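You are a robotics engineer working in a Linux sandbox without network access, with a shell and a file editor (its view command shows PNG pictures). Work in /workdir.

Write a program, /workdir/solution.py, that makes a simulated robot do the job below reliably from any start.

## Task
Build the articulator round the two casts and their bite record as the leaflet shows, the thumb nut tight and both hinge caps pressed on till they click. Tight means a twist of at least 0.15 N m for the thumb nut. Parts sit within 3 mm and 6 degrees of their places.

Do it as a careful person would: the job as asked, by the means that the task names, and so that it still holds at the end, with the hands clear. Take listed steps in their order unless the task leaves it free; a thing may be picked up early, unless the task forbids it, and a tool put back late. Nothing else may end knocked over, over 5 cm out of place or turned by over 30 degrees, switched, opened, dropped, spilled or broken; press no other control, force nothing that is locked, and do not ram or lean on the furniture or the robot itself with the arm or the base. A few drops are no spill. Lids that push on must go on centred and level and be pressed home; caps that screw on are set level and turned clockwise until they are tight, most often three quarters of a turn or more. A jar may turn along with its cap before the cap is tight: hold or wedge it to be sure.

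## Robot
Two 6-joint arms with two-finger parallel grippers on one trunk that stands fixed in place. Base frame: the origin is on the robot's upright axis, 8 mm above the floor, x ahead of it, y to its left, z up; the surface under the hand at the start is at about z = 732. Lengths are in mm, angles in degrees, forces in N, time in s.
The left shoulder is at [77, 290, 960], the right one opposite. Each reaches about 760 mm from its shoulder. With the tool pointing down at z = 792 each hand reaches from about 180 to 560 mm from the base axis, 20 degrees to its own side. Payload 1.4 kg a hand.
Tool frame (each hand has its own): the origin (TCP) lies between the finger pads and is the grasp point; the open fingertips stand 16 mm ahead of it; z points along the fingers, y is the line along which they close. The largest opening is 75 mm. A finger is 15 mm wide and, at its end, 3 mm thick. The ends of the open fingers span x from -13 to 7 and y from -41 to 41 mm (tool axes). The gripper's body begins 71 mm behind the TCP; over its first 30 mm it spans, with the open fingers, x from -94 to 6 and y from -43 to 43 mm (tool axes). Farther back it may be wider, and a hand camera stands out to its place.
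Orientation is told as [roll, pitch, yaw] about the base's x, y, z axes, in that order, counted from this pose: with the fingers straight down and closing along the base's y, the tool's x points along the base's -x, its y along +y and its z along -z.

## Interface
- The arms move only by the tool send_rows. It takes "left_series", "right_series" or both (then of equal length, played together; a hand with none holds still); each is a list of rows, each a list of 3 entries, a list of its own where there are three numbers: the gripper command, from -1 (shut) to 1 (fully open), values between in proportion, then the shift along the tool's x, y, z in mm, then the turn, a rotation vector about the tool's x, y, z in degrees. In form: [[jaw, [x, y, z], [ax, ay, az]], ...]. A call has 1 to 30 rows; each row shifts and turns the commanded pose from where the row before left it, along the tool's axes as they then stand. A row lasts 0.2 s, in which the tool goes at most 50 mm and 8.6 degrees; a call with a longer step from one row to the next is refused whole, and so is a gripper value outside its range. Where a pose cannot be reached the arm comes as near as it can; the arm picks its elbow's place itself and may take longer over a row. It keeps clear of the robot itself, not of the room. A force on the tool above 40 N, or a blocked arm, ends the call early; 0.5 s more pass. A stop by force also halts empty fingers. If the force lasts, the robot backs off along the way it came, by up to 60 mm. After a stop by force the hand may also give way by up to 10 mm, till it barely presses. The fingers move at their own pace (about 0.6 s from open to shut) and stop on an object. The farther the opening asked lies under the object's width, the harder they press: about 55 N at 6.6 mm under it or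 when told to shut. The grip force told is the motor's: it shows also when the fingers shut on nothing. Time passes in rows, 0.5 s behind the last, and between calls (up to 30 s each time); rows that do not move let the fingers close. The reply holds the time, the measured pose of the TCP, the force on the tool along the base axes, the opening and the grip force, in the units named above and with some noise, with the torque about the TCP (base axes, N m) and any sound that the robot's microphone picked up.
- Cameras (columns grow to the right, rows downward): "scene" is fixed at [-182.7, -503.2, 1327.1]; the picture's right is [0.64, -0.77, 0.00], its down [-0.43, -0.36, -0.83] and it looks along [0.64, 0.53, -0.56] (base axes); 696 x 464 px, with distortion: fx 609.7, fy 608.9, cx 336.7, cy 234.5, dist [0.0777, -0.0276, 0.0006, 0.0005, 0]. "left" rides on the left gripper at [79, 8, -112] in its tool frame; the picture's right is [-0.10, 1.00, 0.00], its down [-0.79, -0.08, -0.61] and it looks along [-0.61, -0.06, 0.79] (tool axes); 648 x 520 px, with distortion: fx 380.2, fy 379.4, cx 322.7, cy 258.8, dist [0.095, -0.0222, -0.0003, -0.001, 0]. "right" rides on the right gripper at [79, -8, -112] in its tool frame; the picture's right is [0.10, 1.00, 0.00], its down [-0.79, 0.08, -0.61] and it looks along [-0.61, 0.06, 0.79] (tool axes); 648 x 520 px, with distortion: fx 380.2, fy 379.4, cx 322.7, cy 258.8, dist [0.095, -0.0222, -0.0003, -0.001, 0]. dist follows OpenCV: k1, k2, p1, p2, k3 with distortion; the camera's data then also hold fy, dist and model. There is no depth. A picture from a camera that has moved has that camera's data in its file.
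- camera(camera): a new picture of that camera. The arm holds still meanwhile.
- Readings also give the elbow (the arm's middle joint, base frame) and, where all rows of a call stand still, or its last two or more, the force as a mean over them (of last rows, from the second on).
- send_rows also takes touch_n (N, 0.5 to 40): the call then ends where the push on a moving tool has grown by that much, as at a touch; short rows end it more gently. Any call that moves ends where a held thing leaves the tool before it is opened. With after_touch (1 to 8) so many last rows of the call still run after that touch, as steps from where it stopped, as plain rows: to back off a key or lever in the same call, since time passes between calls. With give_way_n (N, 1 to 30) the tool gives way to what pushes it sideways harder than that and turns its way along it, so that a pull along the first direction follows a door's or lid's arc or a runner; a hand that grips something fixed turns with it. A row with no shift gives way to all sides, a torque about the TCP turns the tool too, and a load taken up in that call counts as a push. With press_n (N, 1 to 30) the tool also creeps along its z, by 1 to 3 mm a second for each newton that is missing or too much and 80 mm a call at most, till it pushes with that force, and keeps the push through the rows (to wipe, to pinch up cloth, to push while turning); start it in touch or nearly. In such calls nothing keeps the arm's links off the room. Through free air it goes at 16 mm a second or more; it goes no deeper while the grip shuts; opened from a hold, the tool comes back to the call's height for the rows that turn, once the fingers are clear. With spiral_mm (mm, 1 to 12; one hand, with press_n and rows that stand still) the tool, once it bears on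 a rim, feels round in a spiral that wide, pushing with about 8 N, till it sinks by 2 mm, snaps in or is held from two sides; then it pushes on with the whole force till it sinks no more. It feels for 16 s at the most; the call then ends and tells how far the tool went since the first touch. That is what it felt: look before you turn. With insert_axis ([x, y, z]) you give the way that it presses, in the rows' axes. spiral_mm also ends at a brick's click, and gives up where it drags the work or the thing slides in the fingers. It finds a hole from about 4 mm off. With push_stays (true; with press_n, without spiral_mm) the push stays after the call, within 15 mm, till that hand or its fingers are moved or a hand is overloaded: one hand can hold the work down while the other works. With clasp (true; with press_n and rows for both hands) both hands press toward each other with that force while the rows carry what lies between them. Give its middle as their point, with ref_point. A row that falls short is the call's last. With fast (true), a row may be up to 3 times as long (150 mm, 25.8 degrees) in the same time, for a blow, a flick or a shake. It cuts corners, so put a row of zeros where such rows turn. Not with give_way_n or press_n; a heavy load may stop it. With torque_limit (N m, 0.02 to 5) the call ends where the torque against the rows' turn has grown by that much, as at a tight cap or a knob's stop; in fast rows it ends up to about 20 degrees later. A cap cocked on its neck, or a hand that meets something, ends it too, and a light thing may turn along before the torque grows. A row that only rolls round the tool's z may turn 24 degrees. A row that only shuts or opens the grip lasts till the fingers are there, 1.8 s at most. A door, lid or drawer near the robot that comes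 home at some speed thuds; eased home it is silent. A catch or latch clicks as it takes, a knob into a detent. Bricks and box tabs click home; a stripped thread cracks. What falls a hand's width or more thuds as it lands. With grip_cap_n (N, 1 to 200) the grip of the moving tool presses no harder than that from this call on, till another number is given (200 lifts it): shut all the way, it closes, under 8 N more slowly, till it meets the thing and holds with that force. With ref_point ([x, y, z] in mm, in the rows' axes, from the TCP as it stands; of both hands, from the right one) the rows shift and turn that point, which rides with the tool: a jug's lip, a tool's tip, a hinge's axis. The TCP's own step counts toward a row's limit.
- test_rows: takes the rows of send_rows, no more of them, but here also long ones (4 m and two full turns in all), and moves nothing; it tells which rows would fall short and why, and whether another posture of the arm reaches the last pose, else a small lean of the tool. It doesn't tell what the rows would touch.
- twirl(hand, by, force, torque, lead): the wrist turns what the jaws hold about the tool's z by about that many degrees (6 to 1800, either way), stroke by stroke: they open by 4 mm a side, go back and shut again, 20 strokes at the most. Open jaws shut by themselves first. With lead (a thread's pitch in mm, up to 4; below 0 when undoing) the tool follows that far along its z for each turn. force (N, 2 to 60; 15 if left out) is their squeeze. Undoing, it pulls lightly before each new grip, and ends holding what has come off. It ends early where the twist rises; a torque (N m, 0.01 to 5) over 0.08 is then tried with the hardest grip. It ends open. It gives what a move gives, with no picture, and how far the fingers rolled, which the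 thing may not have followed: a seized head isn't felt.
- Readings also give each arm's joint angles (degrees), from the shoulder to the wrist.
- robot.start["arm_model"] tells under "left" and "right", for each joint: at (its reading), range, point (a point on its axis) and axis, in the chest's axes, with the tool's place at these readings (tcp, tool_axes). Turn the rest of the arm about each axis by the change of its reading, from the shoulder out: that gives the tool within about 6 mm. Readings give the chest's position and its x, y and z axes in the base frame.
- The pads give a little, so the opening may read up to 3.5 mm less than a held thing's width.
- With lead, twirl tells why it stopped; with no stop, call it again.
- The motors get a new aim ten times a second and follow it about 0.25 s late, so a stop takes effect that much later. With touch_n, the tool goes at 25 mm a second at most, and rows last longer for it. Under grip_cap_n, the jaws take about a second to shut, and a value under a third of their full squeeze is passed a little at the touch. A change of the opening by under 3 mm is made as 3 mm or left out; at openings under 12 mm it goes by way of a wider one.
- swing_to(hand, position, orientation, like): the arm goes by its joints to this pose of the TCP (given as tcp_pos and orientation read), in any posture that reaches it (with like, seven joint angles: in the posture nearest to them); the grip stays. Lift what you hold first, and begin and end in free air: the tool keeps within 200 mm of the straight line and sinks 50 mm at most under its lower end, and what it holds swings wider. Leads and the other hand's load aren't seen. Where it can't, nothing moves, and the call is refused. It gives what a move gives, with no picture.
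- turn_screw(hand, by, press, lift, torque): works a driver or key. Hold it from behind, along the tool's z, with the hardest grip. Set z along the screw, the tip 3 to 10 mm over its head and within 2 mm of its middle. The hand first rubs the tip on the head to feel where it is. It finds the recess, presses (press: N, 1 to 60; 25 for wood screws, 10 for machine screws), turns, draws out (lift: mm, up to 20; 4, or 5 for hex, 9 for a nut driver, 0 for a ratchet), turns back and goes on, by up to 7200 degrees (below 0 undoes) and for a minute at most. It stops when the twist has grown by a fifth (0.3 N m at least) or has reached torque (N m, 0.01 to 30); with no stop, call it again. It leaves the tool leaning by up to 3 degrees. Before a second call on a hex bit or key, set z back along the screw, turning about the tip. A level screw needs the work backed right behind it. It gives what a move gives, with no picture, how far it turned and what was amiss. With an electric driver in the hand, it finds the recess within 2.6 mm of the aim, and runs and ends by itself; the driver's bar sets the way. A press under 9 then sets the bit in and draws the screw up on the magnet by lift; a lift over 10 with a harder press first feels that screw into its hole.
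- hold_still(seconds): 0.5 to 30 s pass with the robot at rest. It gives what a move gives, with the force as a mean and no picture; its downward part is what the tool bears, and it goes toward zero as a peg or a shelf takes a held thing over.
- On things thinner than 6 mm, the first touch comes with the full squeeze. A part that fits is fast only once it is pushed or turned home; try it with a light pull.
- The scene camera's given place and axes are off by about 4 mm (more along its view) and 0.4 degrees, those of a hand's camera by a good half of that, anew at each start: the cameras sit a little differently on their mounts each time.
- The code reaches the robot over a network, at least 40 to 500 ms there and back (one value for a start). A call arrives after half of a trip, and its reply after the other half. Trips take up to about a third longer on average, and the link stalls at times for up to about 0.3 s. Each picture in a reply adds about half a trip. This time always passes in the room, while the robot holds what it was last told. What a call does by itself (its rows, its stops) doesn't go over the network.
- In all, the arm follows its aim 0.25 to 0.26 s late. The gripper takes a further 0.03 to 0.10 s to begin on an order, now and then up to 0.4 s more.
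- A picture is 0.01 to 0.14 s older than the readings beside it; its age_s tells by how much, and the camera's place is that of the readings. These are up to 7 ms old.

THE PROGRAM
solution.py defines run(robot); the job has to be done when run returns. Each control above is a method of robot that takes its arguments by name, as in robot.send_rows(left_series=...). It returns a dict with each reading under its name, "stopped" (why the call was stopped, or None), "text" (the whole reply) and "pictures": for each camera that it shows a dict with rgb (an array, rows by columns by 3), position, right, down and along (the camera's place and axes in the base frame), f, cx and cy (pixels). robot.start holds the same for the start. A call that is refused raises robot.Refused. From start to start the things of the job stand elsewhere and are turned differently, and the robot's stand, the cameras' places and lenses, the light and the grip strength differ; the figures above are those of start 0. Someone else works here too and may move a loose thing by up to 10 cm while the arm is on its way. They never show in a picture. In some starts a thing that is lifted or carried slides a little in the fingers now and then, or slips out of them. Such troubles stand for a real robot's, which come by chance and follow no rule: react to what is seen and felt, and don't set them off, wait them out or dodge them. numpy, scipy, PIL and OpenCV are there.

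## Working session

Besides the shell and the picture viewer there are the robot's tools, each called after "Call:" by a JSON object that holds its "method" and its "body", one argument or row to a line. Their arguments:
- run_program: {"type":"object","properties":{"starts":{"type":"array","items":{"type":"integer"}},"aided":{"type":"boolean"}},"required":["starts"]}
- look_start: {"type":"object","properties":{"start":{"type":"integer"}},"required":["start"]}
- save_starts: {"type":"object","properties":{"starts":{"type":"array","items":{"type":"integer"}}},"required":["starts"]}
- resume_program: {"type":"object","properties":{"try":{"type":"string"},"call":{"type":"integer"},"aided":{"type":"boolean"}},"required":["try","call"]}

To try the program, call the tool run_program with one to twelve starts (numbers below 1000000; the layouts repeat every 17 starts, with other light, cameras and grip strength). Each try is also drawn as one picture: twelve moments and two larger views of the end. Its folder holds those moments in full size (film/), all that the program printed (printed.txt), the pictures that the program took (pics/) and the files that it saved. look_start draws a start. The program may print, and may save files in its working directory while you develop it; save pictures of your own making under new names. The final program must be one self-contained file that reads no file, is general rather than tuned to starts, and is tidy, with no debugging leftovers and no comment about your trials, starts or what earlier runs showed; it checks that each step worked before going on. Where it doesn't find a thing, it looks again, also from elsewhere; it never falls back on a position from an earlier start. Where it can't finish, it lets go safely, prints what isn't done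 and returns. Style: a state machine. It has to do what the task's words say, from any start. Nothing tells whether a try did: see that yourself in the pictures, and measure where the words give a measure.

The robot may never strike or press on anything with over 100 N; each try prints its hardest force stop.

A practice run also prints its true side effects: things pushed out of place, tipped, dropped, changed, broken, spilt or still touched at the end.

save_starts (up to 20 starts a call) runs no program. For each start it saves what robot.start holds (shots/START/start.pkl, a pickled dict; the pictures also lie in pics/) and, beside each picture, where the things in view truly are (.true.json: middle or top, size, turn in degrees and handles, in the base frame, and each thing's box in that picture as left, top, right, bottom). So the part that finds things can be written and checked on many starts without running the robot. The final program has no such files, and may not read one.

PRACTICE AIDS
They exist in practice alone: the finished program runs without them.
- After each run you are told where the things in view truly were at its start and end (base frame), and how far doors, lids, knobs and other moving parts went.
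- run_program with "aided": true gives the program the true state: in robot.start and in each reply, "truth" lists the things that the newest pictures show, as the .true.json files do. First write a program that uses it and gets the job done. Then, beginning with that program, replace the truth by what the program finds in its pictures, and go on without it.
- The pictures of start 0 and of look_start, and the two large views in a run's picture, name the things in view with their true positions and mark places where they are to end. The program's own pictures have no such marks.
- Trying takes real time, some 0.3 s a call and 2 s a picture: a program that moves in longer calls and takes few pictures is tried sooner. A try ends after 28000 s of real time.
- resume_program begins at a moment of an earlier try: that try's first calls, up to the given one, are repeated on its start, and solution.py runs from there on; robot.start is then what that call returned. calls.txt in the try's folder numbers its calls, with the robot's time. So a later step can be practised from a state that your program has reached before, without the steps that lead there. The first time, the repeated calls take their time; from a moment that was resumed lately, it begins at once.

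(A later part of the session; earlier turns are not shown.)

```bash
cd /workdir && wc -l src/*.py dev/*.py
```

```text
   103 src/a_geometry.py
   148 src/b_shape.py
   208 src/c_parts.py
   244 src/d_view.py
    63 src/e_kinematics.py
   124 src/f_belief.py
   183 src/g_hand.py
   371 src/h_world.py
   369 src/i_planner.py
   505 src/j_job.py
    75 dev/base0.py
     8 dev/build.py
    34 dev/calib.py
    11 dev/closeups.py
    15 dev/collect.py
    13 dev/crop.py
    16 dev/drops.py
    11 dev/ed.py
    11 dev/fall_test.py
    30 dev/fit_arm.py
    28 dev/fit_finger.py
    29 dev/fit_frame.py
    22 dev/fit_leaf.py
    78 dev/fit_parts.py
    21 dev/joints.py
    26 dev/layouts.py
     5 dev/lib.py
    21 dev/loc_all.py
    32 dev/loc_test.py
    16 dev/mont.py
    17 dev/nut.py
    65 dev/plan_test.py
    19 dev/plate.py
     8 dev/plot.py
    72 dev/replay.py
    14 dev/snap.py
    87 dev/tools.py
    31 dev/truth.py
   121 dev/wrapper.py
    33 dev/x_drop.py
    17 dev/x_fine.py
    47 dev/x_nut.py
    46 dev/x_nut2.py
    47 dev/x_nut3.py
    14 dev/x_res.py
  3458 total
```

```bash
cd /workdir && cat src/j_job.py
```

```text
# ---------------------------------------------------------------------------
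# The job: each state does one thing, checks it, and names the state to follow
# ---------------------------------------------------------------------------

VIEWPOINTS = ((330, 90, 1005, 15), (380, 60, 1010, 28), (290, 80, 990, 0), (290, 300, 990, 0), (370, 290, 1030, 27))
PECKS = [(0, 0), (0, 0)] + [radius * rot("z", angle)[:2, 0] for radius, angle in
                            zip((0.9,) * 4 + (1.5,) * 4, (0, 180, 90, 270, 45, 225, 135, 315))]
DIP = np.array([0, 0.45, 0, 0, 0, 0])
WITH_PLAY = (LOWER_CAST, RECORD, UPPER_CAST, ARM, NUT, CAP)
WELL_SEATED, JUST_SEATED = (2.2, 4.0), (3.0, 6.0)   # mm and degrees
MOST_SETBACKS = 8
MOST_TURNS, MOST_RETIGHTENINGS = 10, 3
BEARING_DOWN = 8.0                                  # N
BINDING, TIGHT = 0.17, 0.42                         # N m as read, of which about 0.1 is the joints' friction


class Job:
    def __init__(self, robot):
        self.robot, self.world = robot, World(robot)
        self.hand = self.world.left
        self.part = self.move = self.stroke = None
        self.retightenings = self.inspections = 0
        self.setbacks, self.silent_presses = collections.Counter(), collections.Counter()

    def run(self):
        state = self.prepare
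        while state:
            try:
                self.listen()
                state = state()
            except (Setback, self.robot.Refused) as trouble:
                print(f"{state.__name__}, {self.part.name if self.part else 'bench'}: {trouble}")
                self.setbacks[self.part] += 1
                state = self.recover if self.setbacks[self.part] <= MOST_SETBACKS + 3 else self.finish

    # What is at hand

    @property
    def held(self):
        return self.part if self.part and self.part.parent is self.hand.tool else None

    @property
    def target(self):
        if self.move.stopover:
            return self.move.stopover[0].placed @ self.move.stopover[1]
        return self.world.seat_of(self.part)

    @property
    def mouth(self):
        onto = self.move.stopover[0] if self.move.stopover else self.world.frame
        return {self.world.bench: 0, self.world.stand: 25}.get(onto, self.part.kind.mouth)

    @property
    def lead(self):
        return apply(self.part.rest, self.part.kind.lead)

    @property
    def height(self):
        return (apply(self.part.placed, self.part.kind.lead) - apply(self.target, self.part.kind.lead))[2]

    @property
    def skew(self):
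        """How far the upper cast is turned against the arm."""
        return wrap(yaw_of(self.world.named["upper cast"].placed) - yaw_of(self.world.named["arm"].placed))

    @property
    def askew(self):
        return abs(self.skew) > 2.8 and self.retightenings < MOST_RETIGHTENINGS

    def holding_at(self, height, aside=(0, 0)):
        return shifted(self.target, (*aside, height)) @ inverse(self.part.rest)

    def listen(self):
        """A cap clicks as it goes home, and pops as it comes off."""
        caps = [part for part in self.world.parts if part.kind is CAP]
        while self.hand.sounds:
            clicked = self.hand.sounds.pop(0) != "pop"
            if self.part in caps:
                self.part.fastened = clicked
            elif not clicked:
                for cap in caps:
                    cap.fastened = False

    def accept(self):
        part = self.part
        limits = WELL_SEATED if self.setbacks[part] < 2 else JUST_SEATED
        part.set_on = part.parent is self.world.frame and (part.fastened or part.sits(self.world.seat_of(part), limits))
        return part.set_on

    # Movements

    def travel(self, hand, joints):
        hand.synchronise()
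        if np.abs(joints - hand.joints).max() > 1:
            held = self.held if hand is self.hand else None
            for leg in Room(self.world, hand, held).way(joints, held):
                hand.follow(leg)

    def go_to(self, tool):
        self.travel(self.hand, self.hand.joints_for(tool))

    def take_over(self, hand, opening):
        self.travel(hand.other, PARKED)
        self.hand = hand
        hand.set_jaws(opening)

    def rise(self, by):
        self.hand.follow(self.hand.line(self.hand.joints, Room(self.world, self.hand).above(self.hand.tool.placed, by, 0), 6))

    def watch(self, complaint):
        if self.part not in self.world.look(self.hand):
            raise Setback(complaint)

    def look_over_bench(self, hands):
        for hand in hands:
            self.take_over(hand, WIDE_OPEN)
            for x, y, z, tilt in VIEWPOINTS:
                self.go_to(pose((x, SIDE[hand.name] * y, z), rot("y", -tilt) @ DOWNWARD))
                yield self.world.look(hand)

    def look_round(self, point):
        for hand in (self.hand, self.hand.other):
            self.take_over(hand, WIDE_OPEN)
            for tool in Room(self.world, hand).vantages(point):
                self.go_to(tool)
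                yield self.world.look(hand)

    def take_hold(self):
        """From now on the part rides with the tool; the fingers have squared and centred it."""
        part, move, tool = self.part, self.move, self.hand.tool
        missed = to_twist(inverse(tool.placed @ pose(PAD)) @ part.placed @ move.pick @ pose(PAD))
        rest = pose(PAD) @ from_twist(missed * [1, 0, 1, 0, 1, 0]) @ pose(-PAD) @ inverse(move.place)
        move.origin = part.parent, part.rest @ move.pick @ inverse(move.place)
        part.attach(tool, rest, in_fingers(rest, spread([0.6, 0.4, 0.5], [0.7, 1.5, 0.8])))

    def give_up_hold(self):
        parent = self.move.stopover[0] if self.move.stopover else self.world.frame
        self.part.attach(parent, inverse(parent.placed) @ self.part.placed, spread([0.6, 0.6, 1.0], 1.2))

    def align(self, gate, aside):
        """Poises the part so that a dip of the shoulder alone takes it through the height gate."""
        def poised():
            return hand.tool_at(hand.joints_for(self.holding_at(gate, aside)) - DIP)

        hand = self.hand
        for _ in range(3):
            off = hand.missing(poised(), self.lead)
            hand.settle(poised(), self.lead, 1 if norm(off[:3]) < 6 else 3)
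            if norm(off[:3]) < 6 and norm(off[3:]) < np.radians(2):
                return
            self.watch("it is not seen in the fingers")

    def lower(self, gate, aside):
        """Goes down in steps, the smallest where the part may meet something, and pushes only where it stops."""
        push, goal = 0.0, gate - 1
        while push < 6 and self.height > -4 and not self.part.fastened:
            before = self.height
            self.hand.creep(self.holding_at(goal, aside), self.lead, push, free=False)
            self.listen()
            push = push + 2.5 if before - self.height < 1 else 0
            goal = self.height - (5 if self.part.kind.proud + 2 < self.height < self.mouth - 4 else 2.5)
        self.hand.relax()
        self.world.jostle()

    def centre(self, watched, yaw=0.0):
        """Eases what the fingers hold, till the watched part is in the middle of its play."""
        for _ in range(5):
            shift, turn, _ = watched.misfit(self.world.place_of(watched) @ upright(0, 0, 0, yaw))
            if norm(shift[:2]) < 1.1 and abs(turn) < min(2, 100 / watched.shape.radius):
                return
            lift = np.clip(1 - shift[2], 0, 1.5)
            back = pose(watched.middle - shift * [1, 1, 0] + lift * UP, rot("z", -turn)) @ pose(-watched.middle)
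            self.hand.creep(back @ self.hand.tool.placed, PAD, free=False)
            self.world.jostle(0.3)
            self.world.look(self.hand)

    # States: finding and fetching

    def prepare(self):
        for hand in self.world.hands:
            self.travel(hand, PARKED)
            for opening in (WIDE_OPEN / 2, WIDE_OPEN):
                hand.set_jaws(opening)
                self.world.study_fingers(hand)
        return self.survey

    def survey(self):
        for _ in self.look_over_bench(self.world.hands):
            pass
        return self.choose

    def choose(self):
        self.part = next((part for part in self.world.parts if not part.done), None)
        if self.part is None:
            return self.inspect
        if not (self.part.found and self.world.frame.found):
            raise Setback("it is not to be seen" if self.world.frame.found else "the frame is not to be seen")
        if not self.part.set_on:
            return self.look_ahead
        return self.reach_nut if self.part.kind is NUT else self.press

    def look_ahead(self):
        """A loose part that the growing articulator would wall in is put aside beforehand."""
        world = self.world
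        for i, part in enumerate(world.parts):
            if part.found and part.parent is world.bench and part is not self.part:
                later = Planner(world, part, to_come=world.parts[:i])
                if cheapest(later.picks) > 12:
                    picks = Planner(world, part).picks
                    self.move = cheapest(picks) < cheapest(later.picks) - 6 and later.next_move(picks)
                    if self.move:
                        self.part = part
                        return self.approach
        return self.plan

    def plan(self):
        self.move = Planner(self.world, self.part).next_move()
        return self.approach if self.move else self.make_room

    def make_room(self):
        """No grasp serves: the part is drawn to where one does, or else a part that is in the way is put aside."""
        world, part = self.world, self.part
        self.drag = Planner(world, part).drag()
        if self.drag:
            return self.draw
        loose = [other for other in world.parts if other.found and not other.set_on and other is not part]
        nearest = sorted(loose, key=lambda other: norm(other.middle - part.middle))[:3]
        for others in (others for count in (1, 2, 3) for others in itertools.combinations(nearest, count)):
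            without = Planner(world, part, others)
            if without.picks or without.drag():
                planner = Planner(world, others[0])
                self.move = planner.picks and planner.next_move(planner.picks)
                if self.move:
                    self.part = others[0]
                    return self.approach
        raise Setback("no grasp takes it to its seat")

    def draw(self):
        pass

    def approach(self):
        part, move = self.part, self.move
        self.take_over(move.hand, move.opening)
        planned = part.placed
        self.go_to(shifted(planned @ move.pick, hover(part, move.grip) * UP))
        self.watch("it is no longer there")
        change = to_twist(inverse(planned) @ part.placed)
        return self.plan if norm(change[:3]) > 6 or norm(change[3:]) > np.radians(8) else self.grip

    def grip(self):
        part, move, hand = self.part, self.move, self.hand
        hand.settle(shifted(part.placed @ move.pick, (hover(part, move.grip) - 2) * UP), slack=4)
        hand.glide(shifted(part.placed @ move.pick, 5 * UP), 6)
        self.watch("it is not between the fingers")
        if norm(hand.missing(part.placed @ move.pick, PAD)[:2]) > 12:
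            raise Setback("it has moved")
        hand.settle(part.placed @ move.pick, slack=1.2)
        if norm(hand.missing(part.placed @ move.pick, PAD)[:3]) > 4:
            raise Setback("the fingers do not get round it")
        hand.set_jaws(0, part.kind.squeeze)
        if not -5 < hand.gap - move.grip.width < 4:
            raise Setback(f"the fingers closed to {hand.gap} mm")
        self.take_hold()
        return self.lift

    def lift(self):
        self.rise(40 if self.part.name in IN_STAND else 25)
        self.watch("it did not come up with the fingers")
        return self.carry

    def carry(self):
        self.go_to(self.holding_at(self.mouth + 15))
        self.watch("it is not seen in the fingers")
        if not self.world.frame.found:
            raise Setback("the frame is not where it was")
        return self.insert if norm(self.hand.missing(self.holding_at(0), self.lead)[:2]) < 15 else self.carry

    # States: fitting

    def insert(self):
        gate = self.mouth
        for aside in PECKS:
            self.align(gate, aside)
            self.lower(gate, aside)
            self.watch("it is not seen in the fingers")
            if self.height < self.part.kind.proud:
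                return self.release if self.move.stopover or self.part.fastened else self.true_up
            gate = min(self.height, self.mouth)
        raise Setback("it does not go in")

    def true_up(self):
        if self.part.kind in WITH_PLAY:
            self.centre(self.part)
        return self.release

    def release(self):
        self.give_up_hold()
        self.hand.set_jaws(self.move.opening)
        self.rise(hover(self.part, self.move.grip))
        return self.verify

    def verify(self):
        part = self.part
        self.world.jostle(0.5)
        self.watch("it is not where it was put")
        if self.move.stopover or self.accept():
            return self.choose
        self.world.belief.loosen(part, part.possible(PLAY), 1.0)
        for _ in itertools.islice(self.look_round(part.middle), 2):
            pass
        if not self.accept():
            raise Setback("it does not sit right")
        return self.choose

    # States: fastening

    def reach_nut(self):
        self.stroke = stroke = Planner(self.world, self.part).stroke()
        self.take_over(stroke.hand, stroke.opening)
        self.go_to(stroke.tool(self.part.middle + 24 * UP, stroke.halfway))
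        self.watch("it is not on the stud")
        self.hand.glide(stroke.tool(self.part.middle + 4 * UP, stroke.halfway))
        return self.grip_nut

    def grip_nut(self):
        nut, hand, stroke = self.part, self.hand, self.stroke
        yaw = stroke.halfway if nut.fastened else stroke.first - 2 * STROKE_STEP
        hand.follow(stroke.arc(nut.middle + 2 * UP, yaw))
        self.world.jostle()
        self.world.belief.loosen(nut, spread([0, 0, 0.6], 0), 1.0)
        self.watch("it is not on the stud")
        hand.settle(stroke.tool(nut.middle + 1.0 * UP, yaw), slack=2)
        hand.set_jaws(0, nut.kind.squeeze / (2 if nut.fastened else 1))
        if not -4 < hand.gap - nut.kind.grips[0].width < 4:
            raise Setback(f"the fingers closed to {hand.gap} mm")
        if not nut.fastened:
            return self.straighten_cast
        return self.slacken if self.askew else self.centre_arm

    def straighten_cast(self):
        """As long as nothing bears down on it, the upper cast turns along with the nut."""
        stroke = self.stroke
        middle = stroke.middle
        for lift in (1, 2, 3):
            self.world.jostle(0.5)
            self.world.look(self.hand)
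            if -0.5 < self.skew < 3:
                break
            self.hand.follow(stroke.arc(middle + lift * UP, stroke.yaw + 1.3 * (1.5 - self.skew)), free=False)
        return self.tighten

    def tighten(self):
        """Turns on step by step, reading the twist, till the stroke ends or the nut stands against the full twist."""
        nut, hand, stroke = self.part, self.hand, self.stroke
        path = np.array([hand.joints] + stroke.drawn_arc(self.world.place_of(nut)))
        ways = np.tanh((path[np.minimum(np.arange(len(path)) + 8, len(path) - 1)] - np.roll(path, 1, 0)) / 0.02)
        at, twist, wary, firm = 0, 0.0, 0, 0
        hand.lean([hand.joints], BEARING_DOWN)
        while at < len(path) - 1 and not nut.fastened:
            steps = (8, 16, 24) if not wary else (4,) if twist < TIGHT else (1,)
            stops = np.unique(np.minimum(at + np.array(steps), len(path) - 1))
            hand.squeeze = 60 if wary else nut.kind.squeeze
            hand.lean(path[stops] + hand.friction * ways[stops], BEARING_DOWN, twist=max(twist - 0.1, 0))
            at, twist = stops[-1], hand.reading("torque")[2]
            wary = 4 if twist > BINDING else max(wary - 1, 0)
            firm = firm + (3 if twist > TIGHT else 1) if twist > TIGHT - 0.07 else 0
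            nut.fastened = firm >= 6
        hand.relax()
        return self.centre_arm if nut.fastened else self.open_nut

    def open_nut(self):
        self.hand.set_jaws(self.stroke.opening)
        self.stroke.turned += max(self.stroke.first - self.stroke.yaw, 90)
        if self.stroke.turned > MOST_TURNS * 360 and not self.part.fastened:
            self.part.set_on = False
            raise Setback("it does not get tight")
        return self.grip_nut

    def slacken(self):
        """Undoes the nut just enough for the upper cast to come free of the arm."""
        stroke = self.stroke
        self.part.fastened = False
        self.retightenings += 1
        self.hand.squeeze = 60
        self.hand.follow(stroke.arc(stroke.middle + 0.5 * UP, stroke.yaw + 36), free=False)
        self.world.jostle()
        return self.straighten_cast

    def centre_arm(self):
        """The tight nut is a handle for the arm and the upper cast."""
        self.world.jostle(0.5)
        self.world.look(self.hand)
        if self.askew:
            return self.open_nut
        self.centre(self.world.named["arm"], -self.skew / 6)
        self.hand.relax()
        self.hand.set_jaws(self.stroke.opening)
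        self.rise(24)
        self.world.jostle()
        self.watch("it is not on the stud")
        return self.choose

    def press(self):
        """Presses the cap with the shut fingers' tips, harder and harder till it clicks."""
        def touching(above):
            return shifted(attitude, cap.middle + (cap.shape.middle[2] + above) * UP) @ pose(-tip)

        self.move = move = Planner(self.world, self.part).next_move()
        cap, hand = self.part, move.hand
        attitude = pose(rotation=(self.world.seat_of(cap) @ move.place)[:3, :3])
        tip = np.array([5.5 * np.tanh(-8 * attitude[2, 0]), 0, 15.5])
        self.take_over(hand, move.opening)
        self.go_to(touching(16))
        self.watch("it is not on its post")
        hand.set_jaws(0, 30)
        hand.settle(touching(5), tip, slack=1.5)
        for above in (1, -1.5):
            hand.creep(touching(above), tip, free=False)
        for force in range(6, 36, 4):
            hand.lean([hand.joints], force, tip)
            self.listen()
            if cap.fastened:
                break
        hand.relax()
        self.rise(20)
        hand.set_jaws(move.opening)
        return self.check_cap

    def check_cap(self):
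        """A cap that gives no click when pressed again, but stands no higher than its seat, has clicked unheard."""
        cap = self.part
        self.world.jostle(0.5)
        self.world.belief.loosen(cap, spread([0, 0, 1.5], 0), 1.0)
        self.watch("it is not on its post")
        self.silent_presses[cap] += not cap.fastened
        if not cap.fastened and self.silent_presses[cap] % 2 == 0:
            cap.fastened = cap.set_on = cap.misfit(self.world.seat_of(cap))[0][2] < 1.3
        if not cap.fastened:
            raise Setback("it did not click")
        return self.choose

    def inspect(self):
        world = self.world
        world.jostle()
        for _ in self.look_round(apply(world.frame.placed, (9, 0, 70))):
            pass
        hung_on_arm = [part for part in world.parts if part.kind in (UPPER_CAST, ARM, NUT, CAP, PIN)]
        self.inspections += 1
        if self.inspections > 3 or all(part.sits(world.place_of(part), WELL_SEATED) for part in hung_on_arm):
            return self.finish
        self.part = world.named["thumb nut"]
        return self.reach_nut

    # States: setbacks and the end

    def recover(self):
        part, hand, world = self.part, self.hand, self.world
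        hand.synchronise()
        if self.held and abs(hand.gap - self.move.grip.width) < 8:
            self.rise(np.clip(self.mouth + 15 - self.height, 10, 100))
            world.belief.loosen(part, part.possible(SLID), 1.0)
            world.look(hand)
            if self.setbacks[part] % 2 == 0 or not world.frame.found:
                self.move.stopover = self.move.origin
            return self.carry
        if self.held:
            part.attach(world.bench, inverse(world.bench.placed) @ part.placed, ANYWHERE)
            part.found = False
        if hand.opening == 0:
            hand.set_jaws(hand.gap + SPARE_OPENING)
        self.rise(30)
        return self.search if self.setbacks[part] <= MOST_SETBACKS else self.finish

    def search(self):
        world = self.world
        sought = self.part if self.part and world.frame.found else world.frame
        if sought.parent:
            sought.belief.loosen(sought, sought.possible(NUDGED if sought.parent is world.bench else SLID), 1.0)
            last = sought.middle if sought.found else np.r_[sought.middle[:2], world.bench.placed[2, 3]]
            if any(sought in seen for seen in self.look_round(last)):
                return self.choose
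        sought.found = sought.set_on = False
        if not any(sought in seen for seen in self.look_over_bench((self.hand, self.hand.other))):
            raise Setback(f"the {sought.name} is nowhere to be seen")
        return self.choose

    def finish(self):
        for hand in (self.hand, self.hand.other):
            try:
                if hand.opening == 0:
                    hand.set_jaws(hand.gap + SPARE_OPENING)
                self.travel(hand, PARKED)
            except (Setback, self.robot.Refused) as trouble:
                print(f"the {hand.name} hand is not clear: {trouble}")
        for part in self.world.parts:
            if not part.set_on:
                print(f"not done: the {part.name} is not fitted")
            elif not part.done:
                print(f"not done: the {part.name} is not fastened")
            elif not part.sits(self.world.place_of(part), JUST_SEATED):
                print(f"not done: the {part.name} sits off its place")


def run(robot):
    Job(robot).run()
```

```bash
cd /workdir && cat src/i_planner.py
```

```text
# ---------------------------------------------------------------------------
# Choosing grasps and ways that are within reach and clear of everything
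# ---------------------------------------------------------------------------

TILTS = [quarter + tilt for quarter in (-180, -90, 0, 90) for tilt in (0, 12, 24, 36, 44, 49, 54, 66, 78)]
CARRY_HEIGHT = 75.0
STOPOVER_COST = 4.0
STROKE_STEP = 8.0
PARKED = np.array([-20.0, -13.0, 108.0, 60.0, 90.0, 0.0])


def block(*spans):
    return halfspaces(list(itertools.product(*spans)))


TRUNK = [block((-200, 168), (-470, 470), (820, 905)), block((-200, 50), (-50, 50), (0, 1800))]
BENCH = block((-200, 1500), (-1500, 1500), (-100, 0))
SURROUNDINGS = [block((-400, 500), (-1200, -495), (-100, 185)), block((50, 500), (-1200, -570), (0, 420)),
                block((345, 600), (-1200, 1200), (0, 1200)), block((-200, 500), (462, 1200), (0, 70))]
WRIST_BALLS = np.array([(x, y, -88, 20) for x in (-78, -55, -32, -10) for y in (-34, -11, 11, 34)]
                       + [(-44, 0, z, 38) for z in (-120, -145, -170)]
                       + [(x, 0, -132 + 0.2 * x, 12) for x in (5, 25, 45, 62)] + [(84, 0, -119, 23)], float)


@functools.lru_cache(maxsize=None)
def gripper_balls(gap):
    """Rows of centre and radius that fill the fingers, the wrist and the camera."""
    balls, sections = [], np.array(FINGER_SECTIONS[::-1], float)
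    for z in (14, 9, 3, -4, -12, -21, -32, -45, -60):
        back, inner, outer = (np.interp(z, sections[:, 0], column) for column in sections.T[1:])
        radius = (outer - inner) / 2
        for x in np.linspace(back + radius, 6.2 - radius, int((6.2 - back) / (5 + radius)) + 2):
            balls += [(x, side * (gap / 2 + inner + radius), z, radius) for side in (1, -1)]
    return np.vstack([balls, WRIST_BALLS])


def arm_balls(hand, joints, tool_balls):
    points = chain(hand.name, joints)[0]
    links = np.vstack([np.linspace(points[2], points[3], 7), points[3:5].mean(0)])
    return (np.vstack([apply(hand.tool_at(joints), tool_balls[:, :3]), links]),
            np.r_[tool_balls[:, 3], np.full(len(links), 45.0)])


class Room:
    """All that one arm has to keep clear of: the things but for those left out, and the parts to come at their places."""

    def __init__(self, world, hand, left_out=(), to_come=()):
        self.hand, self.bench = hand, world.bench.placed[2, 3]
        self.things = [planes for part in to_come for planes in screens_of(part.shape, world.place_of(part))]
        for thing in world.things:
            if thing.found and thing not in left_out:
                margin = [0, 0, 0, 8 * (thing is world.leaflet)]
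                self.things += [planes - margin for planes in screens_of(thing.shape, thing.placed)]
        solids = self.things + TRUNK + [BENCH @ inverse(world.bench.placed)]
        if world.site is not None:
            solids += [planes @ inverse(world.site) for planes in SURROUNDINGS]
        self.planes, self.firsts = np.vstack(solids), np.cumsum([0] + [len(planes) for planes in solids[:-1]])
        self.other = arm_balls(hand.other, hand.other.joints, gripper_balls(WIDE_OPEN)[::-3])

    def distances(self, points):
        return np.maximum.reduceat(self.planes[:, :3] @ points.T + self.planes[:, 3:], self.firsts).min(0)

    def clearance(self, joints, tool_balls):
        centres, radii = arm_balls(self.hand, joints, tool_balls)
        between = (cdist(centres, self.other[0]) - self.other[1]).min(1) - 20
        return (np.minimum(self.distances(centres), between) - radii).min()

    def way(self, goal, held=None):
        """Legs of joint angles from here to the goal: up, across and down."""
        hand, balls = self.hand, gripper_balls(round(self.hand.gap))
        if held:
            balls = np.vstack([balls, np.c_[apply(held.rest, held.shape.skin), np.full(len(held.shape.skin), 2.0)]])
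        ends = [hand.tool_at(joints) for joints in (hand.joints, goal)]
        heights = [(apply(end, balls[:, :3])[:, 2] - balls[:, 3]).min() - self.bench for end in ends]
        wanted = [min(self.clearance(hand.joints, balls) - 2, 8), 18, min(self.clearance(goal, balls) - 2, 8)]
        direct = hand.line(hand.joints, goal, 15)
        if len(direct) < 6 and min(self.clearance(joints, balls) for joints in direct) > min(wanted):
            return [direct]
        best = -np.inf, None
        for level, pull in itertools.product(CARRY_HEIGHT + np.arange(0, 160, 25), (0, 60, 130)):
            stops = [hand.joints, *(self.above(end, level - height, pull) for end, height in zip(ends, heights)), goal]
            legs = [hand.line(a, b, pace) for a, b, pace in zip(stops, stops[1:], (15, 22, 15))]
            short = min(min(self.clearance(joints, balls) for joints in leg) - need for leg, need in zip(legs, wanted))
            if short > best[0]:
                best = short, [leg for leg, start in zip(legs, stops) if np.abs(leg[-1] - start).max() > 0.5]
            if short > 0:
                break
        if best[0] < -8:
            raise Setback("there is no clear way")
        return best[1]

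    def above(self, tool, rise, pull):
        joints = self.hand.joints_for(shifted(tool, rot("z", self.bearing(tool[:3, 3])) @ [-pull, 0, max(rise, 0)]))
        return np.clip(joints, JOINT_LOW + 1, JOINT_HIGH - 1)

    def bearing(self, point):
        x, y, _ = point - SHOULDER * [1, SIDE[self.hand.name], 1]
        return np.degrees(np.arctan2(y, x))

    def vantages(self, point):
        """Poses of the tool from which its camera has a good view of the point."""
        for yaw in self.bearing(point) + np.array([-25, 25]):
            for tilt, away in itertools.product((32, 20, 5, -10, 45), (150, 210)):
                tool = pose(point, rot("z", yaw) @ rot("y", -tilt) @ DOWNWARD) @ pose((0.35 * away - 36, 0, -away))
                if self.strain(tool, 0) < 3 and self.clearance(self.hand.joints_for(tool), gripper_balls(WIDE_OPEN)) > 20:
                    yield tool
                    break

    def strain(self, tool, rise):
        """How awkward it is for the arm to go straight up and down between the tool's pose and the rise above it."""
        cost = 0.0
        for lift in (0, rise):
            joints = self.hand.joints_for(shifted(tool, lift * UP))
            if leeway(joints) < 2:
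                return np.inf
            cost += (max(0, 10 - leeway(joints)) / 8) ** 2 + (max(0, 60 - joints[2]) / 18) ** 2
            cost += (joints[5] / 130) ** 2 + ((joints[4] - 90) / 50) ** 2
        return cost

    def crowding(self, tool, rise, opening, watched):
        """How near the arm comes to other things there, and whether they hide the watched point."""
        balls = gripper_balls(opening).copy()
        balls[:, 3] += np.clip(0.12 * (9 - balls[:, 2]), 0, 5)
        clear = min(self.clearance(self.hand.joints_for(shifted(tool, lift * UP)), balls) for lift in (4, rise / 2, rise))
        eye = apply(tool, self.hand.camera.rest[:3, 3]) + rise / 2 * UP
        if clear < 0.5:
            return np.inf
        return (max(0, 6 - clear) / 2) ** 2 + 0.7 * hidden(self.things, eye, watched[None])[0]

    def cost(self, tool, rise, opening):
        strain = self.strain(tool, rise)
        return strain if strain == np.inf else strain + self.crowding(tool, rise, opening, apply(tool, PAD))


@dataclass
class Move:
    """One carry of a part; pick and place are the tool's poses in the part's axes."""
    cost: float
    hand: Hand
    grip: Grip
    tilt: float
    pick: np.ndarray
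    place: np.ndarray
    stopover: tuple = None      # what it is put on and where, if that is not yet its seat
    origin: tuple = None        # what it was taken from, and where


@dataclass
class Drag:
    """The shut fingers' tips bear on a spot of the part, counted from its middle, and draw it along the bench."""
    cost: float
    hand: Hand
    attitude: np.ndarray
    spot: np.ndarray
    shift: np.ndarray


@dataclass
class Stroke:
    """A grasp of the nut, counted from its middle, that the hand can turn from the yaw first down to the yaw last."""
    hand: Hand
    grasp: np.ndarray
    opening: float
    first: float
    last: float
    turned: float = 0.0

    @property
    def halfway(self):
        return (self.first + self.last) / 2

    @property
    def yaw(self):
        return self.halfway + wrap(yaw_of(self.hand.tool.placed @ inverse(self.grasp)) - self.halfway)

    @property
    def middle(self):
        return (self.hand.tool.placed @ inverse(self.grasp))[:3, 3]

    def tool(self, middle, yaw):
        return pose(middle, rot("z", yaw)) @ self.grasp

    def arc(self, middle, yaw, pace=STROKE_STEP):
        """Joint angles that turn the hand to a yaw, while it soon gets to the given middle."""
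        yaw = min(yaw, self.first + 2)
        shares = np.linspace(0, 1, max(int(abs(yaw - self.yaw) / pace) + 2, 4))[1:]
        soon = np.minimum(shares * max(abs(yaw - self.yaw) / 60, 1), 1)
        return [self.hand.joints_for(self.tool(self.middle + near * (middle - self.middle), self.yaw + share * (yaw - self.yaw)))
                for share, near in zip(shares, soon)]

    def drawn_arc(self, place):
        """The rest of the stroke, degree by degree, drawing the nut toward its place."""
        draw = np.clip(2 * (place[:3, 3] - self.middle), -3, 3) * [1, 1, 0]
        return self.arc(self.middle + draw - 0.5 * UP, self.last, 1.0)


def top_of(shape, at):
    return apply(at, np.vstack(shape.corners))[:, 2].max()


def hover(shape, at, tool):
    """How far above a grasp the tool is clear of the shape."""
    return max(top_of(shape, at) - apply(tool, PAD)[2] + 20, 30)


@functools.lru_cache(maxsize=None)
def grasp_of(grip, tilt):
    """The tool's pose in the part's axes, with the fingers leaning away from the camera by the tilt."""
    cosine, sine = np.cos(np.radians(tilt)), np.sin(np.radians(tilt))
    above_level = grip.low + 5.5 * abs(cosine) + 6 * abs(sine) - grip.level
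    pad = upright(grip.x, 0, grip.level + np.clip(2 * cosine, -1, 1) * above_level, grip.yaw)
    return pad @ pose(rotation=rot("y", -tilt) @ DOWNWARD) @ pose(-PAD)


def slant(tool):
    """The cost of a grasp that is not straight from above, with the fingers side by side."""
    lean, heel = 180 - tilt_of(tool), np.degrees(np.arcsin(min(abs(tool[2, 1]), 1)))
    return (lean / 50) ** 2 + (heel / 15) ** 2 if lean < 60 and heel < 30 else np.inf


def fingertip(attitude):
    """The lowest point of the shut fingers, in the tool's axes."""
    return np.r_[np.tanh(-8 * attitude[2, :2]) * [5.5, 2.8], 15.5]


def touching(attitude, point):
    return pose(point, attitude) @ pose(-fingertip(attitude))


def cheapest(holds):
    return min((cost for cost, _ in holds.values()), default=np.inf)


class Planner:
    def __init__(self, world, part, left_out=(), to_come=()):
        self.world, self.part = world, part
        self.rooms = [Room(world, hand, [part, *left_out], to_come) for hand in world.hands]
        for room in self.rooms:
            room.other = arm_balls(room.hand.other, PARKED, WRIST_BALLS)

    def holds(self, at, mouth=0.0):
        """For each hand, grip and tilt that will do for the part at that pose: the cost and the grasp."""
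        part, table, watched = self.part, {}, apply(at, self.part.shape.middle)
        turns = part.turns(np.degrees(np.arctan2(at[2, 1], at[2, 0])) if part.kind.period == ROUND else 0)
        for grip, tilt in itertools.product(part.kind.grips, TILTS):
            tools = [tool for tool in at @ turns @ grasp_of(grip, tilt) if tool[2, 2] < 0 and slant(tool) < np.inf]
            for room in self.rooms if tools else ():
                rise, key, best = max(hover(part.shape, at, tools[0]), mouth + 15), (room.hand, grip, tilt), np.inf
                strains = [room.strain(tool, rise) + slant(tool) + grip.cost / 2 + part.mishaps[key] for tool in tools]
                for i in np.argsort(strains):
                    if strains[i] >= best:
                        break
                    cost = strains[i] + room.crowding(tools[i], rise, grip.opening, watched)
                    if cost < best:
                        best, table[key] = cost, (cost, inverse(at) @ tools[i])
        return table

    def picks(self):
        return self.holds(self.part.placed)

    def next_move(self, picks=None):
        """The first move of the cheapest way to the seat. Given picks of its own, the part only goes aside."""
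        def best_move(holds, onward):
            moves = [Move(cost + onward[key][0], *key, grasp, *onward[key][1:])
                     for key, (cost, grasp) in holds.items() if key in onward]
            return min(moves, key=lambda move: move.cost, default=None)

        def cheaper(*moves):
            return min(filter(None, moves), key=lambda move: move.cost, default=None)

        to_seat, to_stopover, stops = self.holds(self.world.seat_of(self.part), self.part.kind.mouth), {}, []
        move = None if picks else best_move(self.picks, to_seat)
        picks = picks or self.picks
        for tried, stopovers in enumerate(self.stopovers(self.stances) if picks else ()):
            if move and move.cost < STOPOVER_COST + 2 + 5 * tried:
                break
            stops += [(stop, self.holds(stop[0].placed @ stop[1], 20)) for stop in stopovers]
            for stop, holds in stops * 4:
                wobble = (apply(stop[1], self.part.shape.middle)[2] / 25) ** 2 * (stop[0] is self.world.bench)
                then = cheaper(best_move(holds, to_seat), best_move(holds, to_stopover))
                for key, (cost, grasp) in holds.items() if then else ():
                    cost += STOPOVER_COST + wobble + then.cost
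                    if cost < to_stopover.get(key, [np.inf])[0]:
                        to_stopover[key] = cost, grasp, stop
            move = cheaper(move, best_move(picks, to_stopover))
        return move

    def resting_place(self, move):
        """Where the held part can be put down as it now lies in the fingers: best where it came from."""
        part, room = self.part, self.rooms[self.world.hands.index(move.hand)]
        as_held = [part.shape.lying(part.placed[:3, :3])]
        for parent, rest in itertools.chain([move.origin], *self.stopovers(self.stances), *self.stopovers(as_held)):
            if room.cost(parent.placed @ rest @ inverse(part.rest), 20, move.grip.opening) < 12:
                return parent, rest
        return move.origin

    @property
    def stances(self):
        """A part is put down no farther from upright than it lies; only the pin, which would not stand, is laid down."""
        low, high = (45, 135) if self.part.kind is PIN else (0, tilt_of(self.part.placed) + 25)
        return [stance for stance in self.part.kind.stances if low <= tilt_of(stance) < high]

    def stopovers(self, stances):
        """For one free spot after the other, the ways in which the part can be put down there."""
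        world, part = self.world, self.part
        for other in world.parts:
            if other.kind is part.kind is POST and other is not part and other.parent is not world.frame:
                yield [(world.frame, other.seat)]
        reach = max(norm(apply(stance, part.shape.skin)[:, :2]).max() for stance in stances)
        grid = np.array(list(itertools.product(np.arange(-170 + reach, 150, 20), np.arange(-420, 421, 20), [8])))
        spots = apply(world.site, grid)
        free = outside(self.rooms[0].things, spots) - reach
        far = norm(spots[:, :2] - [400, 0]) + 0.6 * norm(spots - part.middle) - 3 * np.minimum(free, 25 + 50 * (len(stances) > 1))
        far[free < 12] = np.inf
        for _ in range(5):
            if far.min() < np.inf:
                spot = spots[np.argmin(far)]
                far[norm(spots - spot) < 80] = np.inf
                yield [(world.bench, upright(*apply(inverse(world.bench.placed), spot)[:2], 0, yaw) @ stance)
                       for stance in stances for yaw in part.kind.yaws(stance, 30)]

    def drag(self):
        """The easiest way to draw the part to where it can be gripped."""
        part, drags = self.part, []
        skin = apply(part.placed, part.shape.skin)
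        for heading in range(0, 360, 20):
            way = rot("z", heading)[:, 0]
            for length in range(10, 121, 10):
                if outside(self.rooms[0].things, skin + length * way).min() < 1 or not self.world.on_bench(part.middle + 2 * length * way):
                    break
                if length % 40 == 0 and cheapest(self.holds(shifted(part.placed, (length - 10) * way))) < 12:
                    drags += self.drags(length * way)
                    break
        return min(drags, key=lambda drag: drag.cost, default=None)

    def drags(self, shift):
        part = self.part
        spot = (top_of(part.shape, part.placed) - part.middle[2]) * UP
        for room, swing, lean, roll in itertools.product(self.rooms, (-50, -25, 0, 25, 50), (10, 25, 40, 48, 55), range(-90, 91, 30)):
            attitude = rot("z", room.bearing(part.middle) + swing) @ rot("y", -lean) @ rot("z", roll) @ DOWNWARD
            cost = norm(shift) / 20
            for share in (0, 1, 0.5):
                if cost < np.inf:
                    cost += room.cost(touching(attitude, part.middle + spot + share * shift), 16, 0)
            if cost < np.inf:
                yield Drag(cost, room.hand, attitude, spot, shift)

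    def stroke(self):
        """The longest clockwise turn that a hand can give the part where it is."""
        part, best = self.part, (1.0, None)
        grip = part.kind.grips[0]
        for room, tilt in itertools.product(self.rooms, (15, 8, 24, 36)):
            stroke = None
            for yaw in np.arange(176, -180, -STROKE_STEP):
                if stroke is None:
                    grasp, worth = pose(-part.shape.middle) @ grasp_of(grip, tilt), -abs(tilt - 15) / 5
                    stroke = Stroke(room.hand, grasp, grip.opening, yaw, yaw)
                tool = stroke.tool(part.middle, yaw)
                cost = room.strain(tool, 3)
                if cost > 5 or room.crowding(tool, 10, stroke.opening, part.middle) > 6:
                    stroke = None
                    continue
                worth += 1 - cost / 8
                if worth > best[0]:
                    best = worth, replace(stroke, last=yaw)
        if best[1] is None:
            raise Setback("neither hand can turn it")
        return best[1]
```

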